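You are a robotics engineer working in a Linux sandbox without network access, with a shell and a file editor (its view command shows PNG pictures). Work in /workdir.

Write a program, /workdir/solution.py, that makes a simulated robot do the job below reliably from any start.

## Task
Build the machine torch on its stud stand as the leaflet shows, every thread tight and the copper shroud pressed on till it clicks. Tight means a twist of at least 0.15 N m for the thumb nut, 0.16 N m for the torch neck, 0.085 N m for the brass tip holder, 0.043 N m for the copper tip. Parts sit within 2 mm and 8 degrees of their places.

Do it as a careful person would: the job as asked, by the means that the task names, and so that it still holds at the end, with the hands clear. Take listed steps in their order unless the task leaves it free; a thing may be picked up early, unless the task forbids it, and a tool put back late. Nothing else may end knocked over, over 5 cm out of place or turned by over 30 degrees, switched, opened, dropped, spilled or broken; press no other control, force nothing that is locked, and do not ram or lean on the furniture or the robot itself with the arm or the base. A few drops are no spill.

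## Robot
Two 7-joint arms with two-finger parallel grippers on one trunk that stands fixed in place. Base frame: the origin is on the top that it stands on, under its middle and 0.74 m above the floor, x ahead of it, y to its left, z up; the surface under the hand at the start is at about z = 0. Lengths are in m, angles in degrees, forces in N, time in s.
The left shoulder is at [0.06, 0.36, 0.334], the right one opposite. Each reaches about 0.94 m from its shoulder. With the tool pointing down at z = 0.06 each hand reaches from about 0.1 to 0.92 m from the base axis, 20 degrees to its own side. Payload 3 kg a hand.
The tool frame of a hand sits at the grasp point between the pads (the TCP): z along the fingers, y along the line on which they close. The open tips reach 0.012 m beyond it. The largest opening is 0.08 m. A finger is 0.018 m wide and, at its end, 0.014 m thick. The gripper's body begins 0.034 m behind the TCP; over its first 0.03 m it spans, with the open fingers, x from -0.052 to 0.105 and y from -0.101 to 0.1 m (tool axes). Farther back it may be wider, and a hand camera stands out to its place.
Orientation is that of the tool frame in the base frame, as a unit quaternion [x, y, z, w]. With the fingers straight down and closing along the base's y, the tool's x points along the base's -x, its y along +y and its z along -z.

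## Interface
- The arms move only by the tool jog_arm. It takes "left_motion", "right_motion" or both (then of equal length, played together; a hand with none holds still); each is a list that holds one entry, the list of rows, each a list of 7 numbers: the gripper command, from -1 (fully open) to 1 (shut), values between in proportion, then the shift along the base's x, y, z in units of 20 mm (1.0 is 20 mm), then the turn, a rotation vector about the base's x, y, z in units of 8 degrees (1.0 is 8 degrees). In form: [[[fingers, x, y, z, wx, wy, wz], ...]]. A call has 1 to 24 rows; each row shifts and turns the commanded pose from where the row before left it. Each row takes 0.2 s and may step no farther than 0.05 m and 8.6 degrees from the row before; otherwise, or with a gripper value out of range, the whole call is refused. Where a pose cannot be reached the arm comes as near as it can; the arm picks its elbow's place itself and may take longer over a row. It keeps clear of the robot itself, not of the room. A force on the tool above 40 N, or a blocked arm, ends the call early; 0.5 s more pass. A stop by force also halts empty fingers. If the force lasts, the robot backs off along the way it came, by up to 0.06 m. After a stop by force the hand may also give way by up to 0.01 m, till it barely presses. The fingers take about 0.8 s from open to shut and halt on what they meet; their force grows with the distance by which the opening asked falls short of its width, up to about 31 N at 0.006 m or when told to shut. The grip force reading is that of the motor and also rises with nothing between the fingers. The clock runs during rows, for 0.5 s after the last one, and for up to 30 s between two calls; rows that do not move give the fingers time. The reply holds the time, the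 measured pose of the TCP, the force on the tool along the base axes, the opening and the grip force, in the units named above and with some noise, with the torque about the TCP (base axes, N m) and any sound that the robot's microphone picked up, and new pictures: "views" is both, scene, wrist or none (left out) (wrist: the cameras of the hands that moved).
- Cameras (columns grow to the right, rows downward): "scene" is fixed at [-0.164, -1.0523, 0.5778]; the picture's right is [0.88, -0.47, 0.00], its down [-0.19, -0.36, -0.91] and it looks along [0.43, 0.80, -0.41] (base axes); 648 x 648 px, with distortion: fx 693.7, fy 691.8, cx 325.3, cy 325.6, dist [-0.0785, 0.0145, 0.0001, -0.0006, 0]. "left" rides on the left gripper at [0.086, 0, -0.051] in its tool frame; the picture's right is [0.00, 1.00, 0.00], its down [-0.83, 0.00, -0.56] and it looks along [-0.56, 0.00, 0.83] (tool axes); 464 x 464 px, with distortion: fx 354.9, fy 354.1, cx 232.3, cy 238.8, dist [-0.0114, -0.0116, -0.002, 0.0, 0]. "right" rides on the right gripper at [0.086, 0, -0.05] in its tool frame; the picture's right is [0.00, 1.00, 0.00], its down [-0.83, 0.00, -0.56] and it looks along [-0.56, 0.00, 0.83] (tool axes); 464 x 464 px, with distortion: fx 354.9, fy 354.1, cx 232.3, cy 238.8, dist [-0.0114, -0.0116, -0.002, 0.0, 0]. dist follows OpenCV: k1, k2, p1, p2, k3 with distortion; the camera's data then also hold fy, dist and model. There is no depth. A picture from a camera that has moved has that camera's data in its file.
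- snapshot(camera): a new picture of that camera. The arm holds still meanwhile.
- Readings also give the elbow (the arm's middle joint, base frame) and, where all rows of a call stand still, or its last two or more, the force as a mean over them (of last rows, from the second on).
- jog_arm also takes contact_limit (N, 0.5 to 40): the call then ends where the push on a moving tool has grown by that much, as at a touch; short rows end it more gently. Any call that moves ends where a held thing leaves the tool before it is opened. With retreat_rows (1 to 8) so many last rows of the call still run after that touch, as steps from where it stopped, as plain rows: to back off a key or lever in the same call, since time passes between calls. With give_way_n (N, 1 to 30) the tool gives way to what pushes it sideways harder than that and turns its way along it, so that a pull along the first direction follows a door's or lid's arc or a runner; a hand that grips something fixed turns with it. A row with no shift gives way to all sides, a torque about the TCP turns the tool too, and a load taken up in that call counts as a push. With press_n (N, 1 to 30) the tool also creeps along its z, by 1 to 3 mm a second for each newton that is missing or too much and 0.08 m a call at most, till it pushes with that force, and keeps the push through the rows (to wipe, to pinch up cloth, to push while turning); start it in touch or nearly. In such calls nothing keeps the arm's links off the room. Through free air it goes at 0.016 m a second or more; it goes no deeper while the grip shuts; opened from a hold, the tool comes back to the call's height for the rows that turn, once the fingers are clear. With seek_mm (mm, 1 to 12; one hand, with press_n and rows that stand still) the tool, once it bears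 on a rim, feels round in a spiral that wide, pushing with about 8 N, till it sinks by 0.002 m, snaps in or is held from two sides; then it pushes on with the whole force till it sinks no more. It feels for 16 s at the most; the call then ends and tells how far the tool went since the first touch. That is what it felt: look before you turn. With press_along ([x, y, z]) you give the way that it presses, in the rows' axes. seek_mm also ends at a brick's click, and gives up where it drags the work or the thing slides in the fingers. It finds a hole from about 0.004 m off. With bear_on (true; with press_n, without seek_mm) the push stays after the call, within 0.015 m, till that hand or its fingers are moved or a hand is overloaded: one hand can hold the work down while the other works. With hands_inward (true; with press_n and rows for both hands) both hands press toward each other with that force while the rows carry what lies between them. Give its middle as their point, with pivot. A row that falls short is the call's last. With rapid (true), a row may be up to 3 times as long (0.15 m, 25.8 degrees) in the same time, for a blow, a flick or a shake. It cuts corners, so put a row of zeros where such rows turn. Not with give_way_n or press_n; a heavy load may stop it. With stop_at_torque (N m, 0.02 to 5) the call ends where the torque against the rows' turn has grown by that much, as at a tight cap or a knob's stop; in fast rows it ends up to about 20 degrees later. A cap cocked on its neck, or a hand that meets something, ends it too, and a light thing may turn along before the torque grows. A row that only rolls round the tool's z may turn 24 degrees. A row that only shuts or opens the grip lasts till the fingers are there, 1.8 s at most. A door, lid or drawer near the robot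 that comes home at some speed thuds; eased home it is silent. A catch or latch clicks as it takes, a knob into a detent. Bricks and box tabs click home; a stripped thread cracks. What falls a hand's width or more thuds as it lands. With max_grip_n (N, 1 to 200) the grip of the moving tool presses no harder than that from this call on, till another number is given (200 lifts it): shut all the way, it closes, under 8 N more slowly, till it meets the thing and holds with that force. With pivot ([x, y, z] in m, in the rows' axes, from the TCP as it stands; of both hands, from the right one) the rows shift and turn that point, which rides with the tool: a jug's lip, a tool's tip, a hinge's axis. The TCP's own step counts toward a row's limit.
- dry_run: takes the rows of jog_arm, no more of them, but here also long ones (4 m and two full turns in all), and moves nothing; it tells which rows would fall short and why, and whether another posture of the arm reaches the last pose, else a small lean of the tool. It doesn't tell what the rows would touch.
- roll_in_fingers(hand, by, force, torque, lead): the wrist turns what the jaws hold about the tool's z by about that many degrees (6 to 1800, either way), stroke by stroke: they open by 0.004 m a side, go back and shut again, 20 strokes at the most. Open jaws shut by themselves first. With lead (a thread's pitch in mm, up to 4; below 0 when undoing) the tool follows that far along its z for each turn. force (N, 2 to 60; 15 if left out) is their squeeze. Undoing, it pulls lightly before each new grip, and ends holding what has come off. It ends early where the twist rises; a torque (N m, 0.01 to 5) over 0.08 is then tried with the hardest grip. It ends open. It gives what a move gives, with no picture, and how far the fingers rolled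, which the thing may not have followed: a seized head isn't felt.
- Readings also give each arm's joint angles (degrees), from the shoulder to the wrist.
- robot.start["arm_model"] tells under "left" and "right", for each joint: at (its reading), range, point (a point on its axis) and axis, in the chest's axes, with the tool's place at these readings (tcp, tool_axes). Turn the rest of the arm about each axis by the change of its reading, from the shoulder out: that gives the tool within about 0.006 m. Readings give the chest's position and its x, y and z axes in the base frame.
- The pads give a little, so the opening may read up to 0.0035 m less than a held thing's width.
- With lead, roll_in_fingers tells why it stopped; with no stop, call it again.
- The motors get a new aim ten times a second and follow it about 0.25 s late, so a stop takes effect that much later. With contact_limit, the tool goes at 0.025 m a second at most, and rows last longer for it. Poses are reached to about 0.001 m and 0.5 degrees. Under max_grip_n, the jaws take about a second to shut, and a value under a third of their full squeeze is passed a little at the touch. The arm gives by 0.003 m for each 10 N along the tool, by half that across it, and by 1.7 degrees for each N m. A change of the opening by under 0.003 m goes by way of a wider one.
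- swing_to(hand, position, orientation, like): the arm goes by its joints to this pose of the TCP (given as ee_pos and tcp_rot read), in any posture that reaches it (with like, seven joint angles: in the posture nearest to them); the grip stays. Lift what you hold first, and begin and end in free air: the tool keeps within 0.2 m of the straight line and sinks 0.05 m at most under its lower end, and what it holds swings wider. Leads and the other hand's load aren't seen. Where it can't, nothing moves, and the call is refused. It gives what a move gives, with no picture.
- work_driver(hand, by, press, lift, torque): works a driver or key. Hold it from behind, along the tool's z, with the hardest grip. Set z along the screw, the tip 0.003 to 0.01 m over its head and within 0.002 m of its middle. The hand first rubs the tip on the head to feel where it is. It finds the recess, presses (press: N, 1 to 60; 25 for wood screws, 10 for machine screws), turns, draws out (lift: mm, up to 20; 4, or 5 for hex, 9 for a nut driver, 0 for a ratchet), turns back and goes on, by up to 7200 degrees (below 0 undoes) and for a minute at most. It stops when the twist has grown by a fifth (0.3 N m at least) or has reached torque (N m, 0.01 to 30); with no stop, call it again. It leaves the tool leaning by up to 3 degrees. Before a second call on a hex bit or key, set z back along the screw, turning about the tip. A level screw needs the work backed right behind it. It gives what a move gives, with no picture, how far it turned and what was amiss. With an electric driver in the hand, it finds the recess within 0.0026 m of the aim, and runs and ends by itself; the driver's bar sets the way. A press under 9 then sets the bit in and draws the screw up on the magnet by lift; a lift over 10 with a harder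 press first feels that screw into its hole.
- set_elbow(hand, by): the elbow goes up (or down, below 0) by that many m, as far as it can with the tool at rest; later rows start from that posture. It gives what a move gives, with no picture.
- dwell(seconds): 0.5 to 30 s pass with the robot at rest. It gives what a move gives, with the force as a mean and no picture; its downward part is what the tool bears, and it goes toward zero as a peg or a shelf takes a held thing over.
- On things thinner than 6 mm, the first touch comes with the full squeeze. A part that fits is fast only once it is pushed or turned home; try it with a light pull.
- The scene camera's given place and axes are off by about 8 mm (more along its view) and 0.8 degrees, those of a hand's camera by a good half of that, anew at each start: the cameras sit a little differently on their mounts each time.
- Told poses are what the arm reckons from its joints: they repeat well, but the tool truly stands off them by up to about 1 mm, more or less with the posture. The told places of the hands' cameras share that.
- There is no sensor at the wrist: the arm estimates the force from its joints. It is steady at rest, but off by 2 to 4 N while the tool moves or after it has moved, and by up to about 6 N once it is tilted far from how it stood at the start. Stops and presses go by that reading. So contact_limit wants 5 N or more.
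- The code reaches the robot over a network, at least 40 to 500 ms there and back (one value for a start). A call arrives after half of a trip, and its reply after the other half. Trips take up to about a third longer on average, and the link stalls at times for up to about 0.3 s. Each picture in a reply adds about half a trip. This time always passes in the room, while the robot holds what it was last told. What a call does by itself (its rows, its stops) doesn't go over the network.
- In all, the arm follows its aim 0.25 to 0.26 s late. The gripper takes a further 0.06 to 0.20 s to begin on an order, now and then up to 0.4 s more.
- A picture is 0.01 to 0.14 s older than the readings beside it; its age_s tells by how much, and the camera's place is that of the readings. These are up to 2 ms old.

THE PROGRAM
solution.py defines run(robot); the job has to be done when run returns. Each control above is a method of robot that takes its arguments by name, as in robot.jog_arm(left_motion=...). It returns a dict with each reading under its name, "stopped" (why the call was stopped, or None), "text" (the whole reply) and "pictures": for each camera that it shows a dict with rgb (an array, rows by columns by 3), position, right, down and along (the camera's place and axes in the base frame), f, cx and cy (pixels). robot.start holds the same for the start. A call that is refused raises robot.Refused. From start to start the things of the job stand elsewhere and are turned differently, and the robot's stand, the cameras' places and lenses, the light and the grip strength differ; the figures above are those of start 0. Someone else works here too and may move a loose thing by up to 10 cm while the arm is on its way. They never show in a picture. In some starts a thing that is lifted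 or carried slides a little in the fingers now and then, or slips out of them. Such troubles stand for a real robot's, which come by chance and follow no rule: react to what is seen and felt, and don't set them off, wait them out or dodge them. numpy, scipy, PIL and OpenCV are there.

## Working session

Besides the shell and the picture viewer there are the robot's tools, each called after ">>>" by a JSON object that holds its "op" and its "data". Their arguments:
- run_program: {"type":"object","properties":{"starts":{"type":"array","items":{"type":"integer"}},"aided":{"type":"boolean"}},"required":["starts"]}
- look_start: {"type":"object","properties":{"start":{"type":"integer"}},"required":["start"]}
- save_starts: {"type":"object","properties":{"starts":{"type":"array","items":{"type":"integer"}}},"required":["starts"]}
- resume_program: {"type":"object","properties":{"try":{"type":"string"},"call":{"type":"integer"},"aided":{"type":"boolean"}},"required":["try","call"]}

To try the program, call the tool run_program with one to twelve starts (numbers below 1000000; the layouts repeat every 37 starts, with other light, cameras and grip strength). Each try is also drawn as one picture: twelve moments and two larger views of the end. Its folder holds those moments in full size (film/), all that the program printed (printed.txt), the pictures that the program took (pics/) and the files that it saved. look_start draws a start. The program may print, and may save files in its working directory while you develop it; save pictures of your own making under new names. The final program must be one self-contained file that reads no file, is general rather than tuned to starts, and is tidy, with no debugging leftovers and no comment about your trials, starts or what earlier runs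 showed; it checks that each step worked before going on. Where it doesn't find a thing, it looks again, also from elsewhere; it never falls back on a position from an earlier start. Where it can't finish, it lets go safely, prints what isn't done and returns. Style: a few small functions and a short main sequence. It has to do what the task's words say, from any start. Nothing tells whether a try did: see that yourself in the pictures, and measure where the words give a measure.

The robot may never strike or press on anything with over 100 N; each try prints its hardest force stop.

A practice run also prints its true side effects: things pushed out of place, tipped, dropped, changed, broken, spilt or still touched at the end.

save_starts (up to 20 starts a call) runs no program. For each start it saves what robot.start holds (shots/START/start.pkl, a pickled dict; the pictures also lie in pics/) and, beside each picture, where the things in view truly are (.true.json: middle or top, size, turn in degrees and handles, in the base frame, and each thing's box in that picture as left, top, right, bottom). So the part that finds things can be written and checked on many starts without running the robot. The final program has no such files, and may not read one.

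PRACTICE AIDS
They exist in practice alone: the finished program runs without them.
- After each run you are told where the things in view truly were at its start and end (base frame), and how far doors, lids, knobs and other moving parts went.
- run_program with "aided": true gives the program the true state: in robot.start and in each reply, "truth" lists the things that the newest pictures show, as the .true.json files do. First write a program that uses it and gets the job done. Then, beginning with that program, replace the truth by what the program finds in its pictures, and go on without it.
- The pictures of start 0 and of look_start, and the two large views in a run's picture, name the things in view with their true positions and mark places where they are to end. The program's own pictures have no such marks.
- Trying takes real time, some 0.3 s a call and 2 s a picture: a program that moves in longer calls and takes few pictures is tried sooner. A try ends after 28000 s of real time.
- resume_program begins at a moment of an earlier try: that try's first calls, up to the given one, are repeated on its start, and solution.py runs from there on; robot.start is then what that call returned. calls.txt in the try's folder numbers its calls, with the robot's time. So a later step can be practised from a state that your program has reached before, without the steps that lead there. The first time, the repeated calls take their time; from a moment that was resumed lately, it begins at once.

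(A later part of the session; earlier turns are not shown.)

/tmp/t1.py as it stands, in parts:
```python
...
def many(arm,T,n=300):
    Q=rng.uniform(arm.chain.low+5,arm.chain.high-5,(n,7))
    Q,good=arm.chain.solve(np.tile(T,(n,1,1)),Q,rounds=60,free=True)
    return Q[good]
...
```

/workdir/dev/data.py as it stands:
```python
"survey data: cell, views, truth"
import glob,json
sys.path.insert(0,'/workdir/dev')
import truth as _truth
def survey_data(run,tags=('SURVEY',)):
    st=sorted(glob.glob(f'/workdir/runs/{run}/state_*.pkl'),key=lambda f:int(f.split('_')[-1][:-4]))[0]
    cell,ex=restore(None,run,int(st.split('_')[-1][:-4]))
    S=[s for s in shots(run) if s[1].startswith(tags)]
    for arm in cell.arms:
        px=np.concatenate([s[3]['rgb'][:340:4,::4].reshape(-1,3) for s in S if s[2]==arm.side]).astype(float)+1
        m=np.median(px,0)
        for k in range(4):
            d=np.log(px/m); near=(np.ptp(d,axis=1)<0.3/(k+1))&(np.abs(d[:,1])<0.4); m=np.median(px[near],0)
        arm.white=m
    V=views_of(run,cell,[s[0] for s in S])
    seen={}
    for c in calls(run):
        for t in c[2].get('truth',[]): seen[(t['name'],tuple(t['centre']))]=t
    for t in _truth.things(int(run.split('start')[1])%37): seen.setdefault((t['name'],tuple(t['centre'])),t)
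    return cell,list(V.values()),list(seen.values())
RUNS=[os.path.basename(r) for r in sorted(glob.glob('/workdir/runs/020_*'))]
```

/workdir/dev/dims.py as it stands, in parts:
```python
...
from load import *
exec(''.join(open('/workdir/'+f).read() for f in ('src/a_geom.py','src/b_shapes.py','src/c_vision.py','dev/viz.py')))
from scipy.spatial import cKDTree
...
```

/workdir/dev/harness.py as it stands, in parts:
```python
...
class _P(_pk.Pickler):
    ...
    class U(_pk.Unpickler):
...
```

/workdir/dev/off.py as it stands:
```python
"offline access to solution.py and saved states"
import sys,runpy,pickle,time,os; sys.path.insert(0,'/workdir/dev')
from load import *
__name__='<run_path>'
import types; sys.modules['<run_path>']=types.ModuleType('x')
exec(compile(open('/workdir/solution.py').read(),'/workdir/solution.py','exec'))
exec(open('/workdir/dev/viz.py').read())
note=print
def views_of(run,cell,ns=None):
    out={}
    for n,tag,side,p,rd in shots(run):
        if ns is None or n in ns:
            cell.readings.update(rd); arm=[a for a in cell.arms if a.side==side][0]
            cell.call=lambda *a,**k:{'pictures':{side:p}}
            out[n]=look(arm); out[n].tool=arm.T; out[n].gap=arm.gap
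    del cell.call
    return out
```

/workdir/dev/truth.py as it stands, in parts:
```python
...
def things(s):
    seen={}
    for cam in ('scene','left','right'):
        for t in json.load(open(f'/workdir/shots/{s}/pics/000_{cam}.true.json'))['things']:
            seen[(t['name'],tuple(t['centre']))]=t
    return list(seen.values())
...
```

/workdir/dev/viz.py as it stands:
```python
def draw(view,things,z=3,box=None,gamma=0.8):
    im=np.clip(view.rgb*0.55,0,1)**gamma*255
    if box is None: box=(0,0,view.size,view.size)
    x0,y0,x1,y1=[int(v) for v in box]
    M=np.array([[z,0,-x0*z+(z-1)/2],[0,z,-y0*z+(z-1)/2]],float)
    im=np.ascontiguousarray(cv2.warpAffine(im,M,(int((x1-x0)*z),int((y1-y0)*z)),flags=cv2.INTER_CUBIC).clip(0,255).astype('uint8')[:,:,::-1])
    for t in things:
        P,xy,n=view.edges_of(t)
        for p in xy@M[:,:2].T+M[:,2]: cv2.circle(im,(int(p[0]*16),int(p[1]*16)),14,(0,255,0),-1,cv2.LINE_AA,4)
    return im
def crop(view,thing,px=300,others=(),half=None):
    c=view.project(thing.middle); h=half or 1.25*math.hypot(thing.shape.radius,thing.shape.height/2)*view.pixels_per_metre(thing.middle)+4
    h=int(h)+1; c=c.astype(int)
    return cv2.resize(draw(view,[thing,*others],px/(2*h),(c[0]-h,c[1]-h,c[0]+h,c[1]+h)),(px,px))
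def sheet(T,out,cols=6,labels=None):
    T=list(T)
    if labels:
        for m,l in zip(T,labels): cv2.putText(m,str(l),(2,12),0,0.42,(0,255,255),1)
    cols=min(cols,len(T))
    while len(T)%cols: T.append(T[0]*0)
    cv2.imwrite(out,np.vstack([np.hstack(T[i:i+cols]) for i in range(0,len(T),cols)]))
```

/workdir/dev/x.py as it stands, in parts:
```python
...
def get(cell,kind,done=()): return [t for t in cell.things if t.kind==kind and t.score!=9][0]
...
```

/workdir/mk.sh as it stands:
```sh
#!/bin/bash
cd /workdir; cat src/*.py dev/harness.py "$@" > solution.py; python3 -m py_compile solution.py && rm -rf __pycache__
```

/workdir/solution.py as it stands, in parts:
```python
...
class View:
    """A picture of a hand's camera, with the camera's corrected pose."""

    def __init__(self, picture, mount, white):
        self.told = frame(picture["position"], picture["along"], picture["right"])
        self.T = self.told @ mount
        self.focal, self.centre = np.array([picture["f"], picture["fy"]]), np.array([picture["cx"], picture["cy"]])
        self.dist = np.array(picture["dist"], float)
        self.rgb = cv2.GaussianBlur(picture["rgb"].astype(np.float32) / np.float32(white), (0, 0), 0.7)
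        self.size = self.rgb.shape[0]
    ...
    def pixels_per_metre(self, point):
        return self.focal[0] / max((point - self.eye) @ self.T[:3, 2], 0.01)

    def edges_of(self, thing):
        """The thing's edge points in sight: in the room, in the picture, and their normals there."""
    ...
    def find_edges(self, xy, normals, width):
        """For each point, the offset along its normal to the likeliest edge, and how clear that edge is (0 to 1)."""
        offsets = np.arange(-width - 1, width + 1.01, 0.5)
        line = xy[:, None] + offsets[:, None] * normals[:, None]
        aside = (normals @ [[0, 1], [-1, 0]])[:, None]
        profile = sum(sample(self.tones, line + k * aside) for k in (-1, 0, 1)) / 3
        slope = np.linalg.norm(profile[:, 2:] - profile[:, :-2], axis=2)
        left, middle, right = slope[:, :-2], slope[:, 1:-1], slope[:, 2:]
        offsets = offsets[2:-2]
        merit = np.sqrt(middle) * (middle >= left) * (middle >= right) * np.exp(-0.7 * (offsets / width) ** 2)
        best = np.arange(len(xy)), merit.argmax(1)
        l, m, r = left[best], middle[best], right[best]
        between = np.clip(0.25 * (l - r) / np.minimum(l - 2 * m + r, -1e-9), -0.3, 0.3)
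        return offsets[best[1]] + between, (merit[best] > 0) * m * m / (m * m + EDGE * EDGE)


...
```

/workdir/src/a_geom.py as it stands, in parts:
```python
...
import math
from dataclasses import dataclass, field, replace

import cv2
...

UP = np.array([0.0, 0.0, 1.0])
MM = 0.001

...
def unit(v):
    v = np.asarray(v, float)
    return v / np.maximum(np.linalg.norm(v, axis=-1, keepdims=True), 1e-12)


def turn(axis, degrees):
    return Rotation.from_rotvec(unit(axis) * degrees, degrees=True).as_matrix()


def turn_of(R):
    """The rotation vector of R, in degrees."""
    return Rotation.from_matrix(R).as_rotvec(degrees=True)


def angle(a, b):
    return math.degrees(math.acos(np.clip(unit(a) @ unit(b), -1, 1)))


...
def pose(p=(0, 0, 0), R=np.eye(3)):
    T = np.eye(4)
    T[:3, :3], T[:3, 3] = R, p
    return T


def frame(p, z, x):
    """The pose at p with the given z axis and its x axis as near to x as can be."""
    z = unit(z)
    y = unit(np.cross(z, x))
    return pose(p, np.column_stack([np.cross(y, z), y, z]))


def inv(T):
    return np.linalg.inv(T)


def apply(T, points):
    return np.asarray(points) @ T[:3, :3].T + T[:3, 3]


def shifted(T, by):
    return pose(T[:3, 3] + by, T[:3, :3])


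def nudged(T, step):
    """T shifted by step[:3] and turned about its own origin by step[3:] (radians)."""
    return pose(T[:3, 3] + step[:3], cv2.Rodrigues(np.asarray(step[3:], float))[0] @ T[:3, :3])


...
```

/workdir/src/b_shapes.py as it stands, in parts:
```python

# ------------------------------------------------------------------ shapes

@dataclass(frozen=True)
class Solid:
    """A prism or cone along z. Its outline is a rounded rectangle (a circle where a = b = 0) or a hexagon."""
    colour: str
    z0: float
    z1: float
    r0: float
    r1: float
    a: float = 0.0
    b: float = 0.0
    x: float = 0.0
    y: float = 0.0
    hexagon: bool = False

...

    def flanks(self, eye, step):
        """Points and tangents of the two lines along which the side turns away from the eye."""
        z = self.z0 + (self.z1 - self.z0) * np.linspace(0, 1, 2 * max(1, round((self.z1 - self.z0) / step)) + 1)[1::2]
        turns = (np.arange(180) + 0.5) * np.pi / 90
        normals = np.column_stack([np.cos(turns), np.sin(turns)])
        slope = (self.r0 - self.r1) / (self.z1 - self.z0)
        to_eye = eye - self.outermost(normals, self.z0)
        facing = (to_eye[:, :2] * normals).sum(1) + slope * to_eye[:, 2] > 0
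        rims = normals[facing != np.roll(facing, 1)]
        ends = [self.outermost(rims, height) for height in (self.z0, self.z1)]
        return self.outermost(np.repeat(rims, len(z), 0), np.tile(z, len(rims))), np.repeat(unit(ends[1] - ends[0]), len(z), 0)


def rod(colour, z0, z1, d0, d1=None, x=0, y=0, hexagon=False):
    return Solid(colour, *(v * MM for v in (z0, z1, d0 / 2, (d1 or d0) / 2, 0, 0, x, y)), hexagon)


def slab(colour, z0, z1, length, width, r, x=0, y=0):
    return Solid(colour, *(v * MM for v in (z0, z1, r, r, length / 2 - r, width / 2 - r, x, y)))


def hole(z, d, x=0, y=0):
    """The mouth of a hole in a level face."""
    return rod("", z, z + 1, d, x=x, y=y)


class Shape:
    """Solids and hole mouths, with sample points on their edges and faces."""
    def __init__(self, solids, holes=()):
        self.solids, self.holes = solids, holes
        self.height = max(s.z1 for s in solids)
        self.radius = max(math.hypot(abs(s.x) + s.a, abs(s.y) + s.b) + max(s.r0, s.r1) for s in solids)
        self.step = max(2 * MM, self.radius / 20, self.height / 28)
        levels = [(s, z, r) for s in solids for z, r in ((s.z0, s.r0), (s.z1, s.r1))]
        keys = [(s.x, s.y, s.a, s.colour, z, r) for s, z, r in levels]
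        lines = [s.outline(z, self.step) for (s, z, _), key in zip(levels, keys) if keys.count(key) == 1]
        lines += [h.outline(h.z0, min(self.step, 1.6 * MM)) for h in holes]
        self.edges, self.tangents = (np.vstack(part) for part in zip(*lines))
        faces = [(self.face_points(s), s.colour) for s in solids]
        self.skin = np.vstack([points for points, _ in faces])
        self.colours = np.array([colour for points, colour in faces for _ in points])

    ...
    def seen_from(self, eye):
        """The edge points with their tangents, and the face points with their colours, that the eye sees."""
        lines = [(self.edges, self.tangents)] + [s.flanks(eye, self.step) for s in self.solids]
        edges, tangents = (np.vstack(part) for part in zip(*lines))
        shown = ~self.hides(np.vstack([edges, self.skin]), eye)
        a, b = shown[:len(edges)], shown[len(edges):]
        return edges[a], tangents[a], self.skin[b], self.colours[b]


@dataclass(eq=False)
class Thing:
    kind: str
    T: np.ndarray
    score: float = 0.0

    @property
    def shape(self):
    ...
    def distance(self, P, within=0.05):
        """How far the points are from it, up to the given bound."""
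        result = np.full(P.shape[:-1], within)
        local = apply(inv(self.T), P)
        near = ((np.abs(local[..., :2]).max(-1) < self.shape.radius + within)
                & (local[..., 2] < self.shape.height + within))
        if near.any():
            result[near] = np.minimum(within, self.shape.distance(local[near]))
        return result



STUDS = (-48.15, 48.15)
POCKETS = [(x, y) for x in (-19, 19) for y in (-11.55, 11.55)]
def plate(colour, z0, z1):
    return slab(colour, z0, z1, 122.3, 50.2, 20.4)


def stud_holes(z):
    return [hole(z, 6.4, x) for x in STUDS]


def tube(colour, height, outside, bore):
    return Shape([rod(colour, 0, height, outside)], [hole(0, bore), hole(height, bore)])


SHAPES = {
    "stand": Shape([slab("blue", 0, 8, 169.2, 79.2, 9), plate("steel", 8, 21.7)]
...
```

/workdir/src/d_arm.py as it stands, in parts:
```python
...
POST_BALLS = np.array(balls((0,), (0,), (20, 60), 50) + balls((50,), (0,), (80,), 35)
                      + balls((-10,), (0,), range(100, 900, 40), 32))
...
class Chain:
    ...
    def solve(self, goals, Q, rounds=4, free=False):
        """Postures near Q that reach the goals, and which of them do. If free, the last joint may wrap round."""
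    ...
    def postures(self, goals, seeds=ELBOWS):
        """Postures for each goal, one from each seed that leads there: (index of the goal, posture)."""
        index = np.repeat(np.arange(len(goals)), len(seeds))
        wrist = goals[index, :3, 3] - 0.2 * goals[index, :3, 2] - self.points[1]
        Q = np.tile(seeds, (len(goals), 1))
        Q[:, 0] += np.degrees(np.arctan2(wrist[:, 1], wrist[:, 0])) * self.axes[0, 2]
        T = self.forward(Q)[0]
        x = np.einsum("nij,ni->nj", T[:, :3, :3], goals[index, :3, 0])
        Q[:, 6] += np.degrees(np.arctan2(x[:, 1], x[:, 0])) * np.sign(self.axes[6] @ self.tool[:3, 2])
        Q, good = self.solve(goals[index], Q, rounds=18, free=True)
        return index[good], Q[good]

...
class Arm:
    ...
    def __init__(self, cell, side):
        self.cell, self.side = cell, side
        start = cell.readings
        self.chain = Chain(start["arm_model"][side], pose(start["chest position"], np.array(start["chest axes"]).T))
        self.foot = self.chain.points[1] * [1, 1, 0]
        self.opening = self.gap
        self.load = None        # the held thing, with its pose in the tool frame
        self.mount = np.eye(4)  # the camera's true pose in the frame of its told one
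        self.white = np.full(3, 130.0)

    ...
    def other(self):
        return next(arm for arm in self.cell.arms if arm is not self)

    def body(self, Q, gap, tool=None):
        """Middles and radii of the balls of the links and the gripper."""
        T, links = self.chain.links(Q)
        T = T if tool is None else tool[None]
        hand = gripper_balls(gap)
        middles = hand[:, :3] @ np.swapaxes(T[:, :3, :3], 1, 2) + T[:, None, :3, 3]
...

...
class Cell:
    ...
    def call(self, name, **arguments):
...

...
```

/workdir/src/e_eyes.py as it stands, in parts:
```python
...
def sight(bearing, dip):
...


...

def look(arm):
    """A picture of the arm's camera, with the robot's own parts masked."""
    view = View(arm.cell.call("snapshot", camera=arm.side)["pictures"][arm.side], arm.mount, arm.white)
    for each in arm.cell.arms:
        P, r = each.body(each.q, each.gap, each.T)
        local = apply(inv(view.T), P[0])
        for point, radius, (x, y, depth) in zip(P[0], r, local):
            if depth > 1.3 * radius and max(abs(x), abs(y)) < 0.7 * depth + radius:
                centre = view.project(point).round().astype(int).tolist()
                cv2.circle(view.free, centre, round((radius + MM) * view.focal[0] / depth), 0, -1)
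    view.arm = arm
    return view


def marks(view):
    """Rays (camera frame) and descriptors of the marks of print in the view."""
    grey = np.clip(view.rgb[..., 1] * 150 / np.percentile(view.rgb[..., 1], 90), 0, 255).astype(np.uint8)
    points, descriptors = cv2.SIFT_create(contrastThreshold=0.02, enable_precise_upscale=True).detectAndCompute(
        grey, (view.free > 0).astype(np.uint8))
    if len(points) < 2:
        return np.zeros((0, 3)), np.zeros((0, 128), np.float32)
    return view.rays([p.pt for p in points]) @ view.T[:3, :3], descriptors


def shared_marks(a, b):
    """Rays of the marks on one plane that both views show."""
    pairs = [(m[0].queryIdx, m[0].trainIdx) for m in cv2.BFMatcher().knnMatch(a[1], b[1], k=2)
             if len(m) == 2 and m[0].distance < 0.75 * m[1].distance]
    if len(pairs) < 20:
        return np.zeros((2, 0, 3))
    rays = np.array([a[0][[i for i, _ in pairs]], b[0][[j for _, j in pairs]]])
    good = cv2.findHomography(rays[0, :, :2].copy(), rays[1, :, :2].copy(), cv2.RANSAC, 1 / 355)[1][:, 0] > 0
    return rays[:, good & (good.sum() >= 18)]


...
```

```bash
cd /workdir; python3 - <<'EOF'
s=open('src/a_geom.py').read()
s=s.replace("from dataclasses import dataclass, field, replace\n","from dataclasses import dataclass, replace\nfrom functools import cached_property, lru_cache\n")
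s=s.replace('''def turn(axis, degrees):
    return Rotation.from_rotvec(unit(axis) * degrees, degrees=True).as_matrix()''','''def turn(axis, degrees):
    """Rotation matrices, for one angle or many."""
    return Rotation.from_rotvec(unit(axis) * np.asarray(degrees, float)[..., None], degrees=True).as_matrix()''')
s=s.replace('''    T = np.eye(4)
    T[:3, :3], T[:3, 3] = R, p
    return T''','''    """Poses as 4 by 4 matrices, one or many."""
    T = np.zeros(np.broadcast_shapes(np.shape(p)[:-1], np.shape(R)[:-2]) + (4, 4))
    T[..., :3, :3], T[..., :3, 3], T[..., 3, 3] = R, p, 1
    return T''')
s=s.replace('''    return np.asarray(points) @ T[:3, :3].T + T[:3, 3]''','''    return np.asarray(points) @ np.swapaxes(T[..., :3, :3], -1, -2) + (T[:3, 3] if T.ndim == 2 else T[:, None, :3, 3])''')
s=s.replace("return pose(T[:3, 3] + by, T[:3, :3])","return pose(T[..., :3, 3] + by, T[..., :3, :3])")
s=s.replace('''UP = np.array([0.0, 0.0, 1.0])
''','''X, Y, UP = np.eye(3)
''')
s+='''

def grid(*axes):
    """All combinations of the values, one to a row."""
    return np.stack(np.meshgrid(*axes, indexing="ij"), -1).reshape(-1, len(axes))
'''
open('src/a_geom.py','w').write(s)

s=open('src/b_shapes.py').read()
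s=s.replace('''# ------------------------------------------------------------------ shapes
''','''# ------------------------------------------------------------------ shapes

COLOURS = {   # least and greatest hue (degrees), saturation and lightness, with the table top as white
    "blue": ((-135, 0.15, 0.4), (-105, 9, 9)), "red": ((10, 0.28, 0.4), (38, 9, 9)),
    "copper": ((36, 0.12, 0.4), (60, 0.6, 9)), "brass": ((62, 0.1, 0.4), (92, 0.48, 9)),
    "yellow": ((62, 0.3, 0.4), (88, 9, 9)), "steel": ((-140, 0.017, 0.62), (-80, 0.2, 9)),
    "white": ((-180, 0, 0.72), (180, 0.12, 9)), "black": ((-180, 0, 0), (180, 0.13, 0.68))}
BIT = {colour: 1 << i for i, colour in enumerate(COLOURS)}
GREYS = BIT["steel"] | BIT["white"] | BIT["black"]
KIN = {"blue": BIT["blue"], "red": BIT["red"] | BIT["copper"] | GREYS, "copper": BIT["copper"] | BIT["red"] | GREYS,
       "brass": BIT["brass"] | BIT["yellow"] | GREYS, "yellow": BIT["brass"] | BIT["yellow"] | GREYS}
OUTLOOKS = np.array([[math.cos(2.39996 * i) * math.sqrt(1 - z * z), math.sin(2.39996 * i) * math.sqrt(1 - z * z), z]
                     for i, z in enumerate(np.linspace(-1, 1, 150))])   # directions spread over the sphere

''')
s=s.replace('''    def flanks(self, eye, step):''','''    @cached_property
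    def corners(self):
        return np.vstack([self.outline(z, (self.a + self.b + self.r0) / 5)[0] for z in (self.z0, self.z1)])

    def flanks(self, eye, step):''')
s=s.replace('''    return rod("", z, z + 1, d, x=x, y=y)''','''    return rod("black", z, z + 1, d, x=x, y=y)''')
s=s.replace('''        self.step = max(2 * MM''','''        self.width = 2 * max(min(s.a, s.b) + s.r0 for s in solids)
        self.round = all(s.a == s.x == s.y == 0 and not s.hexagon for s in solids)
        self.middle = self.height / 2 * UP
        self.step = max(2 * MM''')
s=s.replace("np.array([colour for points, colour in faces for _ in points])","np.array([BIT[colour] for points, colour in faces for _ in points], np.uint8)")
s=s.replace('''        return edges[a], tangents[a], self.skin[b], self.colours[b]
''','''        return edges[a], tangents[a], self.skin[b], self.colours[b]

    @lru_cache(maxsize=None)
    def outlook(self, index):
        """A few of the points seen from that direction, about the middle: edges, their ends, faces and colours."""
        edges, tangents, skin, colours = self.seen_from(self.middle + 0.4 * OUTLOOKS[index])
        a, b = (np.linspace(0, len(points) - 1, count).astype(int) for points, count in ((edges, 48), (skin, 32)))
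        points = np.vstack([edges[a], edges[a] + MM * tangents[a], skin[b]]) - self.middle
        return points.astype(np.float32), colours[b]
''')
a=s.index('SHAPES = {')
s=s[:a]+'''def board(length, width, pegs, ribs=()):
    return Shape([slab("blue", 0, 11.8, length, width, 7)] + [rod("white", 11.8, 22, d, x=x, y=y) for x, y, d in pegs]
                 + [slab("white", 11.8, top, 8, 41, 0.5, x, y) for x, y, top in ribs])


SHAPES = {   # in the order in which they are looked for; lengths in mm
    "plate board": board(261, 234, [(x, y, 6) for x in (-100.7, -50.7) for y in (-42.9, 27)],
                         [(x, y, top) for x in (24, 84) for y, top in ((77.5, 25), (-2.7, 19), (-82.8, 19))]),
    "neck board": board(201, 219, [(-69, 74.5, 14), (-9, 74.5, 17), (61, 44.7, 20.5), (-69, -0.5, 7), (-9, -0.5, 7),
                                   (-69, -75.5, 5), (-9, -75.5, 5.5), (61, -55.2, 11.5)]),
    "stand": Shape([slab("blue", 0, 8, 169.2, 79.2, 9), plate("steel", 8, 21.7)]
                   + [rod("steel", 21.7, 84.7, 5.9, x=x) for x in STUDS]
                   + [rod("steel", 8, 11, 11, x=x, y=y) for x in (-74.3, 74.3) for y in (-29.2, 29.2)]),
    "insulating plate": Shape([plate("copper", 0, 7.8)], stud_holes(0) + stud_holes(7.8)),
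    "neck plate": Shape([plate("black", 12, 21.6), rod("black", 21.6, 25.5, 25), rod("brass", 25.5, 37.5, 11.6)]
                        + [rod("black", 0, 12, 14, x=x) for x in STUDS], stud_holes(0) + stud_holes(21.6)),
    "spring housing": Shape([plate("steel", 0, 16)],
                            stud_holes(0) + stud_holes(16) + [hole(16, 12.6, x, y) for x, y in POCKETS]),
    "copper shroud": Shape([rod("copper", 0, 37.9, 27.1), rod("copper", 37.9, 58.1, 27.1, 19.7)],
                           [hole(0, 23), hole(58.1, 14.9)]),
    "torch neck": Shape([rod("brass", 0, 16.5, 28.6), rod("black", 16.5, 61.4, 17.4), rod("steel", 61.4, 67.6, 27.1),
                         rod("brass", 67.6, 83.9, 7.7)], [hole(0, 12.5)]),
    "insulator ring": tube("red", 8.1, 19.7, 8.4),
    "die spring": tube("yellow", 23, 11.4, 7.5),
    "copper tip": Shape([rod("copper", 0, 6.7, 5.6), rod("copper", 6.7, 22.1, 9.9), rod("copper", 22.1, 28.9, 9.9, 5.6)]),
    "brass tip holder": Shape([rod("brass", 0, 24, 12.9, hexagon=True)], [hole(0, 8.2), hole(24, 6)]),
    "thumb nut": Shape([rod("steel", 0, 4.8, 13.7), rod("steel", 4.8, 14.1, 21.9)], [hole(0, 6.3), hole(14.1, 6.3)]),
    "gas diffuser": tube("white", 19.5, 20.7, 15.2),
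    "leaflet": Shape([slab("white", 0, 150, 300, 450, 2)]),
    "clutter": Shape([slab("white", 0, 110, 700, 1600, 2)]),
    "leaflet's strip": Shape([slab("white", 0, 290, 300, 1200, 2)]),
}
FIXTURES = ("plate board", "neck board", "stand")
'''
s=s.replace("        return result\n\n\n\nSTUDS","        return result\n\n\nSTUDS")
open('src/b_shapes.py','w').write(s)
EOF
cat > src/c_vision.py <<'EOF'

# ------------------------------------------------------------------ pictures

EDGE = 0.018   # the change of tone over a pixel that counts as half an edge
QUARTER = np.array([[0, 1], [-1, 0]], np.float32)


def sample(image, xy, how=cv2.INTER_LINEAR):
    """The image's values at the points (any leading shape)."""
    flat = np.asarray(xy, np.float32).reshape(-1, 2)
    places = np.resize(flat, (math.ceil(max(len(flat), 1) / 200), 200, 2))
    values = cv2.remap(image, places, None, how, borderMode=cv2.BORDER_REPLICATE)
    return values.reshape(-1, *image.shape[2:])[:len(flat)].reshape(*xy.shape[:-1], *image.shape[2:])


def hidden(P, eye, things):
    """Which of the points lie behind the things."""
    way, covered = unit(eye - P), np.zeros(len(P), bool)
    for thing in things:
        ahead = np.maximum(((thing.middle - P) * way).sum(1), 0)
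        size = math.hypot(thing.shape.radius, thing.shape.height / 2)
        if (np.linalg.norm(P + ahead[:, None] * way - thing.middle, axis=1) < size).any():
            ahead = np.maximum(ahead - size, 1.5 * MM)
            for _ in range(10):
                distance = thing.distance(P + ahead[:, None] * way)
                covered |= distance < -0.2 * MM
                ahead += np.maximum(distance + 0.5 * MM, 1.5 * MM)
    return covered


class View:
    """A picture of a hand's camera, with the camera's corrected pose."""

    def __init__(self, picture, arm):
        self.arm, self.rgb = arm, picture["rgb"]
        self.told = frame(picture["position"], picture["along"], picture["right"])
        self.T = self.told @ arm.mount
        self.focal, self.centre = (picture["f"], picture["fy"]), (picture["cx"], picture["cy"])
        self.dist = [float(k) for k in picture["dist"]]
        self.size = self.rgb.shape[0]
        self.robot = np.full(self.rgb.shape[:2], 9999, np.uint16)   # how many mm away the robot's own body is

    @property
    def eye(self):
        return self.T[:3, 3]

    @cached_property
    def tones(self):
        """Lightness, red against green, and yellow against blue."""
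        rgb = cv2.GaussianBlur(self.rgb.astype(np.float32) / np.float32(self.arm.white), (0, 0), 0.7)
        r, g, b = cv2.split(np.sqrt(rgb + np.float32(0.05)))
        return cv2.merge([(r + g + b) / 3, 1.2 * (r - g), 1.2 * ((r + g) / 2 - b)])

    @cached_property
    def colours(self):
        """For each pixel, the bits of the colours that it may be."""
        light, a, b = cv2.split(cv2.GaussianBlur(self.tones, (0, 0), 0.7))
        image = cv2.merge([np.degrees(np.arctan2(b, a)), np.hypot(a, b) / light, light])
        bits = sum(cv2.inRange(image, *(tuple(map(float, end)) for end in COLOURS[name])) & BIT[name] for name in COLOURS)
        return np.where(self.robot < 9999, bits & (255 - GREYS), bits)

    def unexplained(self, things):
        """The colours that are left when those of the known things are taken out."""
        bits = self.colours.copy()
        for thing in things:
            for solid in thing.shape.solids:
                xy = self.project(apply(thing.T, solid.corners)).round().astype(np.int32)
                low, high = np.clip([xy.min(0) - 3, xy.max(0) + 4], 0, self.size)
                if (high > low).all():
                    hull, part = cv2.convexHull(xy - low), bits[low[1]:high[1], low[0]:high[0]]
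                    gone = 255 if thing.kind == "leaflet" else KIN.get(solid.colour, GREYS)
                    mask = cv2.fillConvexPoly(np.zeros_like(part), hull, gone)
                    part &= ~cv2.polylines(mask, [hull], True, gone | GREYS, 4)
        return bits

    def project(self, P):
        T = inv(self.T).astype(P.dtype)
        x, y, z = np.moveaxis(P @ T[:3, :3].T + T[:3, 3], -1, 0)
        x, y = (np.clip(v / np.maximum(z, 1e-3), -1.3, 1.3) for v in (x, y))
        k1, k2, p1, p2, _ = self.dist
        rr = x * x + y * y
        stretch = 1 + rr * (k1 + rr * k2) + 2 * (p2 * x + p1 * y)
        return np.stack([(x * stretch + rr * p2) * self.focal[0] + self.centre[0],
                         (y * stretch + rr * p1) * self.focal[1] + self.centre[1]], -1)

    def rays(self, xy):
        """The rays through the pixels, in the camera's frame."""
        K = np.array([[self.focal[0], 0, self.centre[0]], [0, self.focal[1], self.centre[1]], [0, 0, 1]])
        flat = cv2.undistortPoints(np.asarray(xy, float).reshape(-1, 1, 2), K, np.array(self.dist))[:, 0]
        return np.column_stack([flat, np.ones(len(flat))])

    def depth(self, P):
        return np.maximum((P - self.eye) @ self.T[:3, 2], 0.01)

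    def shows(self, P, xy=None):
        """Which of the points are in the picture and not behind the robot."""
        xy = self.project(P) if xy is None else xy
        inside = np.abs(xy - self.size / 2) < self.size / 2 - 4
        return inside[..., 0] & inside[..., 1] & (sample(self.robot, xy, cv2.INTER_NEAREST) * MM > self.depth(P))

    def outline(self, thing, others=()):
        """The thing's edge points in sight (in the room, in the picture), their normals, and its faces in sight."""
        edges, tangents, skin, colours = thing.shape.seen_from(apply(inv(thing.T), self.eye))
        P = apply(thing.T, np.vstack([edges, skin]))
        xy = self.project(P)
        shown = self.shows(P, xy) & ~hidden(P, self.eye, others)
        a, b = np.flatnonzero(shown[:len(edges)]), shown[len(edges):]
        along = unit(self.project(P[a] + 1e-4 * tangents[a] @ thing.T[:3, :3].T) - xy[a])
        return P[a], xy[a], along @ QUARTER, xy[len(edges):][b], colours[b], shown.mean()

    def find_edges(self, xy, normals, width):
        """For each point, the offset along its normal to the likeliest edge, and how clear that edge is (0 to 1)."""
        offsets = np.arange(-width - 1, width + 1.01, 0.5)
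        line = xy[:, None] + offsets[:, None] * normals[:, None]
        profile = sum(sample(self.tones, line + k * (normals @ QUARTER)[:, None]) for k in (-1, 0, 1)) / 3
        slope = np.linalg.norm(profile[:, 2:] - profile[:, :-2], axis=2)
        left, middle, right = slope[:, :-2], slope[:, 1:-1], slope[:, 2:]
        offsets = offsets[2:-2]
        merit = np.sqrt(middle) * (middle >= left) * (middle >= right) * np.exp(-0.7 * (offsets / width) ** 2)
        best = np.arange(len(xy)), merit.argmax(1)
        l, m, r = left[best], middle[best], right[best]
        between = np.clip(0.25 * (l - r) / np.minimum(l - 2 * m + r, -1e-9), -0.3, 0.3)
        return offsets[best[1]] + between, (merit[best] > 0) * m * m / (m * m + EDGE * EDGE)


# ------------------------------------------------------------------ finding things in pictures

FREE = (20, 20, 20, 20, 20, 20)        # how far a guess may be off: mm along x, y, z and degrees about them
LEVEL = (20, 20, 0.05, 0.01, 0.01, 20)


def fit(thing, views, spread=FREE, widths=(4, 3, 2, 2, 1.5), others=(), axes=np.eye(3)):
    """The thing moved so that its edges lie on those in the views. spread is meant along the given axes."""
    axes = np.kron(np.eye(2), axes)
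    prior = axes @ np.diag((np.array(spread) * np.repeat([MM, np.pi / 180], 3)) ** -2.0) @ axes.T
    centre = pose(thing.shape.middle)
    start = T = thing.T @ centre
    for width in widths:
        H, g = prior, prior @ np.r_[start[:3, 3] - T[:3, 3], np.radians(turn_of(start[:3, :3] @ T[:3, :3].T))]
        for view in views:
            P, xy, normals = view.outline(Thing(thing.kind, T @ inv(centre)), others)[:3]
            if len(P) < 5:
                continue
            offsets, clear = view.find_edges(xy, normals, width)
            push = np.column_stack([((view.project(P + 1e-4 * e) - xy) * normals).sum(1) * 1e4 for e in np.eye(3)])
            J = np.hstack([push, np.cross(P - T[:3, 3], push)])
            weights = clear / (1 + (offsets / (0.35 * width)) ** 2)
            H, g = H + J.T @ (weights[:, None] * J), g + J.T @ (weights * offsets)
        T = nudged(T, np.linalg.solve(H, g))
    return Thing(thing.kind, T @ inv(centre))


def rate(thing, views, others=()):
    """How well the views bear the thing out, from 0 to 1, by its edges and its colours."""
    edge = colour = 0
    weight = 0.1
    for view in views:
        _, xy, normals, faces, bits, share = view.outline(thing, others)
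        if len(xy) > 4 and len(faces) > 2:
            offsets, clear = view.find_edges(xy, normals, 2)
            edge += share * np.mean(clear * np.exp(-(offsets / 1.2) ** 2))
            colour += share * np.mean(sample(view.unexplained(others), faces, cv2.INTER_NEAREST) & bits > 0)
            weight += share
    return merit(edge / weight, colour / weight)


def merit(edge, colour):
    return edge * np.minimum(1, colour / 0.8) ** 0.7


def glance(shape, T, sights, blur):
    """A quick, rough rating of many poses of the shape's middle."""
    edge = colour = 0
    weight = 0.1
    for view, colours in sights:
        toward = np.einsum("nij,ni->nj", T[:, :3, :3], view.eye - T[:, :3, 3])
        used, index = np.unique((toward @ OUTLOOKS.T).argmax(1), return_inverse=True)
        points, bits = (np.array(part)[index] for part in zip(*map(shape.outlook, used)))
        P = apply(T.astype(np.float32), points)
        xy = view.project(P)
        shown = view.shows(P[:, :48], xy[:, :48])
        along = xy[:, 48:96] - xy[:, :48]
        width = max(1.2, float(blur * view.focal[0] / view.depth(T[0, :3, 3])))
        normals = along @ QUARTER * (width / (np.hypot(along[..., :1], along[..., 1:]) + 1e-6))
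        step = sample(view.tones, xy[:, :48] + normals) - sample(view.tones, xy[:, :48] - normals)
        step = np.einsum("nij,nij->ni", step, step)
        edge += (shown * step / (step + (EDGE * (1.5 + 0.5 * width)) ** 2)).mean(1)
        colour += shown.mean(1) * (sample(colours, xy[:, 96:], cv2.INTER_NEAREST) & bits > 0).mean(1)
        weight += shown.mean(1)
    return merit(edge / weight, colour / weight)


def spots(shape, sights, places):
    """Of the places, those where all views show most of the shape's colours, the best first."""
    bits = np.bitwise_or.reduce(shape.colours[shape.colours != BIT["white"]]) or BIT["white"]
    total, count = 0, 0.6
    for view, colours in sights:
        mask = (colours & bits > 0).astype(np.float32)
        if bits == BIT["white"]:
            mask *= np.clip(cv2.morphologyEx(view.tones[..., 0], cv2.MORPH_GRADIENT, np.ones((5, 5))) / 0.12, 0, 1) ** 2
        xy = view.project(places)
        shown = view.shows(places, xy)
        if shown.any():
            size = 1 + round(0.8 * shape.width * view.focal[0] / np.median(view.depth(places[shown])))
            total, count = total + shown * sample(cv2.blur(mask, (size, size)), xy), count + shown
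    evidence = total / count * np.ones(len(places))
    least = max(0.06, 0.4 * evidence.max())
    while evidence.max() > least:
        spot = places[evidence.argmax()]
        evidence[np.linalg.norm((places - spot) * [1, 1, 0.4], axis=1) < max(shape.radius, 0.6 * shape.height)] = 0
        yield spot


def guesses(kind, spot, rng, count=700):
    """Poses of the middle of a thing that rests at about that spot."""
    shape, loose = SHAPES[kind], kind not in FIXTURES
    tilt = np.choose(rng.choice(5, count, p=[0.3, 0.25, 0.1, 0.15, 0.2]),
                     [0, 90, 180, rng.uniform(0, 35, count), rng.uniform(0, 180, count)]) * loose
    R = turn(UP, rng.uniform(0, 360, count)) @ turn(Y, tilt) @ turn(UP, rng.uniform(0, 360, count))
    skin = shape.skin[rng.integers(len(shape.skin), size=count)] - shape.middle
    middle = spot + np.einsum("nij,nj->ni", R, skin) * rng.uniform(0, 0.7, (count, 1)) * loose
    middle += rng.normal(0, 0.12 * shape.width, (count, 3))
    floor = rng.choice([0, 0, 0.008, 0.012, max(0, spot[2] - shape.height / 2)], count) * loose
    middle[:, 2] = floor - (R[:, 2] @ (shape.edges[::3] - shape.middle).T).min(1)
    return pose(middle, R)


def climb(kind, T, sights, rng):
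    """The best few of the poses, each improved by ever smaller random steps."""
    shape = SHAPES[kind]
    freedom = [1, 1, 0, 0, 0, 1] if kind in FIXTURES else 1
    shift, twist = 0.1 * max(shape.width, 0.6 * shape.height), 0.25
    T = T[:, None]
    for keep in (30, 24, 18, 12, 9, 6, 5, 4, 4):
        ratings = glance(shape, T.reshape(-1, 4, 4), sights, 0.6 * shift).reshape(T.shape[:2])
        best = T[np.arange(len(T)), ratings.argmax(1)][np.argsort(-ratings.max(1))[:keep]]
        steps = rng.normal(0, 1, (keep, 14, 6)) * np.repeat([shift, twist], 3) * freedom * (np.arange(14) > 0)[:, None]
        R = Rotation.from_rotvec(steps[..., 3:].reshape(-1, 3)).as_matrix().reshape(keep, 14, 3, 3)
        T = pose(best[:, None, :3, 3] + steps[..., :3], R @ best[:, None, :3, :3])
        shift, twist = max(0.65 * shift, 0.3 * MM), 0.72 * twist
    return best


def settle_on(kind, middles, views, others):
    """The best thing that comes of these poses of its middle, or of turning the best of them end for end."""
    shape, spread = SHAPES[kind], LEVEL if kind in FIXTURES else FREE
    near = [other for other in others if other.distance(middles[:, :3, 3], 0.15).min() < 0.1 + shape.radius]

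    def fitted(middle):
        thing = fit(Thing(kind, middle @ pose(-shape.middle)), views, spread)
        thing.score = rate(thing, views, near)
        return thing

    distinct = [T for i, T in enumerate(middles) if not any(
        np.linalg.norm(T[:3, 3] - U[:3, 3]) < 2 * MM and angle(T[:3, 2], U[:3, 2]) < 10
        and (shape.round or angle(T[:3, 0], U[:3, 0]) < 5) for U in middles[:i])]
    best = max(map(fitted, distinct), key=lambda thing: thing.score)
    flips = [turn(UP, a) for a in (90, 180, 270)] if kind in FIXTURES else [turn(X, 180)]
    return max([best] + [fitted(best.T @ pose(shape.middle, R)) for R in flips], key=lambda thing: thing.score)


def find(kind, views, others, around=None, reach=0.0, tries=3):
    """The likeliest thing of that kind that the known things don't account for, with its score; or None."""
    shape, rng = SHAPES[kind], np.random.default_rng(len(others))
    step = max(3 * MM, shape.width / 6)
    low, high = ((0.03, -0.68), (0.68, 0.68)) if around is None else (around[:2] - reach, around[:2] + reach)
    heights = [0.01] if kind in FIXTURES else np.arange(0.006, max(shape.height / 2, shape.width / 2) + 0.02, 0.01)
    heights = heights if around is None or kind in FIXTURES else np.r_[heights, around[2]]
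    places = grid(np.arange(low[0], high[0], step), np.arange(low[1], high[1], step), heights).astype(np.float32)
    sights = [(view, view.unexplained(others)) for view in views]
    found = []
    for spot, _ in zip(spots(shape, sights, places), range(tries)):
        close = sorted((s for s in sights if s[0].shows(spot[None])[0]), key=lambda s: np.linalg.norm(s[0].eye - spot))[:4]
        middles = climb(kind, guesses(kind, spot, rng), close, rng)
        found.append(settle_on(kind, middles, [view for view, _ in close], others))
    return max(found, key=lambda thing: thing.score, default=None)
EOF
python3 - <<'EOF'
s=open('/workdir/src/e_eyes.py').read()
a=s.index('def look(arm):'); b=s.index('def shared_marks')
s=s[:a]+'''def look(arm):
    """A picture of the arm's camera, with the robot's own parts masked."""
    view = View(arm.cell.call("snapshot", camera=arm.side)["pictures"][arm.side], arm)
    bodies = [each.body(each.q, each.gap, each.T) for each in arm.cell.arms]
    P = np.vstack([middles[0] for middles, _ in bodies] + [POST_BALLS[:, :3]])
    radii = np.concatenate([radii for _, radii in bodies] + [POST_BALLS[:, 3]])
    local = apply(inv(view.T), P)
    for i in np.argsort(-local[:, 2]):
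        (x, y, depth), radius = local[i], radii[i]
        if depth > 1.3 * radius and max(abs(x), abs(y)) < 0.7 * depth + radius:
            centre = view.project(P[i]).round().astype(int).tolist()
            cv2.circle(view.robot, centre, round((radius + MM) * view.focal[0] / depth), round(depth / MM), -1)
    return view


def marks(view):
    """Rays (camera frame) and descriptors of the marks of print in the view."""
    green = cv2.GaussianBlur(view.rgb[..., 1].astype(np.float32), (0, 0), 0.7)
    grey = np.clip(green * 150 / np.percentile(green, 90), 0, 255).astype(np.uint8)
    points, descriptors = cv2.SIFT_create(contrastThreshold=0.02, enable_precise_upscale=True).detectAndCompute(
        grey, (view.robot == 9999).astype(np.uint8))
    if len(points) < 2:
        return np.zeros((0, 3)), np.zeros((0, 128), np.float32)
    return view.rays([p.pt for p in points]), descriptors


'''+s[b:]
open('/workdir/src/e_eyes.py','w').write(s)
s=open('/workdir/dev/viz.py').read()
s=s.replace("np.clip(view.rgb*0.55,0,1)","np.clip(view.rgb/view.arm.white*0.55,0,1)").replace("P,xy,n=view.edges_of(t)","P,xy,n=view.outline(t)[:3]").replace("view.pixels_per_metre(thing.middle)","view.focal[0]/view.depth(thing.middle)")
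open('/workdir/dev/viz.py','w').write(s)
EOF
cat > dev/tfind.py <<'EOF'
exec(open('/workdir/dev/off.py').read()); exec(open('/workdir/dev/data.py').read())
N={'die spring':4,'thumb nut':2}; T=[]; labs=[]
for run in [r for r in RUNS if len(sys.argv)<2 or r.split('start')[1] in sys.argv[1].split(',')]:
    cell,V,TR=survey_data(run); known=[cell.things[0]]; t00=time.time(); line=[]
    for kind in list(SHAPES)[:14]:
        for i in range(N.get(kind,1)+(kind in('thumb nut','gas diffuser','brass tip holder','copper tip','die spring'))):
            t0=time.time(); t=find(kind,V,known); extra=i>=N.get(kind,1)
            if t is None: line.append(f'{kind[-6:]} none' if not extra else ''); continue
            tr=min([x for x in TR if x['name'].endswith(kind)] or [dict(centre=t.middle,tilt=0)],key=lambda x:np.linalg.norm(x['centre']-t.middle))
            d=np.linalg.norm((tr['centre']-t.middle))*1000; tilt=angle(t.axis,UP); e=abs(tilt-tr['tilt'])
            if kind in('die spring','gas diffuser','insulator ring','insulating plate'): e=min(e,abs(180-tilt-tr['tilt']))
            if extra: line.append(f'[{t.score:.2f}]'); continue
            bad=d>3 or e>12
            line.append(f"{kind.split()[-1][:5]} {t.score:.2f}"+(f" !!d={d:.0f} tilt {tilt:.0f}/{tr['tilt']}" if bad else ''))
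            if bad:
                for v in sorted([v for v in V if v.shows(t.middle[None])[0]],key=lambda v:np.linalg.norm(v.eye-t.middle))[:3]: T.append(crop(v,t,170)); labs.append(run[9:]+' '+kind[-8:])
            if t.score>0.15: known.append(t)
    print(run,f'{time.time()-t00:.0f}s',' '.join(line),flush=True)
if T: sheet(T,'/tmp/a.png',9,labs)
EOF
./mk.sh; OMP_NUM_THREADS=1 python3 dev/tfind.py 0,34
```

```text
020_start0 23s board 0.59 board 0.63 stand 0.60 plate 0.62 plate 0.56 !!d=4 tilt 4/4 housi 0.75 shrou 0.65 !!d=7 tilt 0/0 neck 0.58 ring 0.64 sprin 0.58 sprin 0.60 sprin 0.57 sprin 0.52 !!d=17 tilt 158/90 [0.46] tip 0.75  holde 0.56 [0.43] nut 0.45 !!d=944 tilt 90/0 nut 0.31 !!d=952 tilt 90/0 [0.36] diffu 0.58 !!d=750 tilt 82/0 [0.53]
020_start34 18s board 0.56 board 0.67 stand 0.61 plate 0.68 plate 0.67 housi 0.64 shrou 0.58 neck 0.54 ring 0.64 sprin 0.65 !!d=4 tilt 174/0 sprin 0.62 sprin 0.51 sprin 0.39 [0.30] tip 0.63 [0.25] holde 0.63  nut 0.36 !!d=641 tilt 90/0 nut 0.37 !!d=630 tilt 72/0 [0.24] diffu 0.57 !!d=518 tilt 82/0 [0.59]
```

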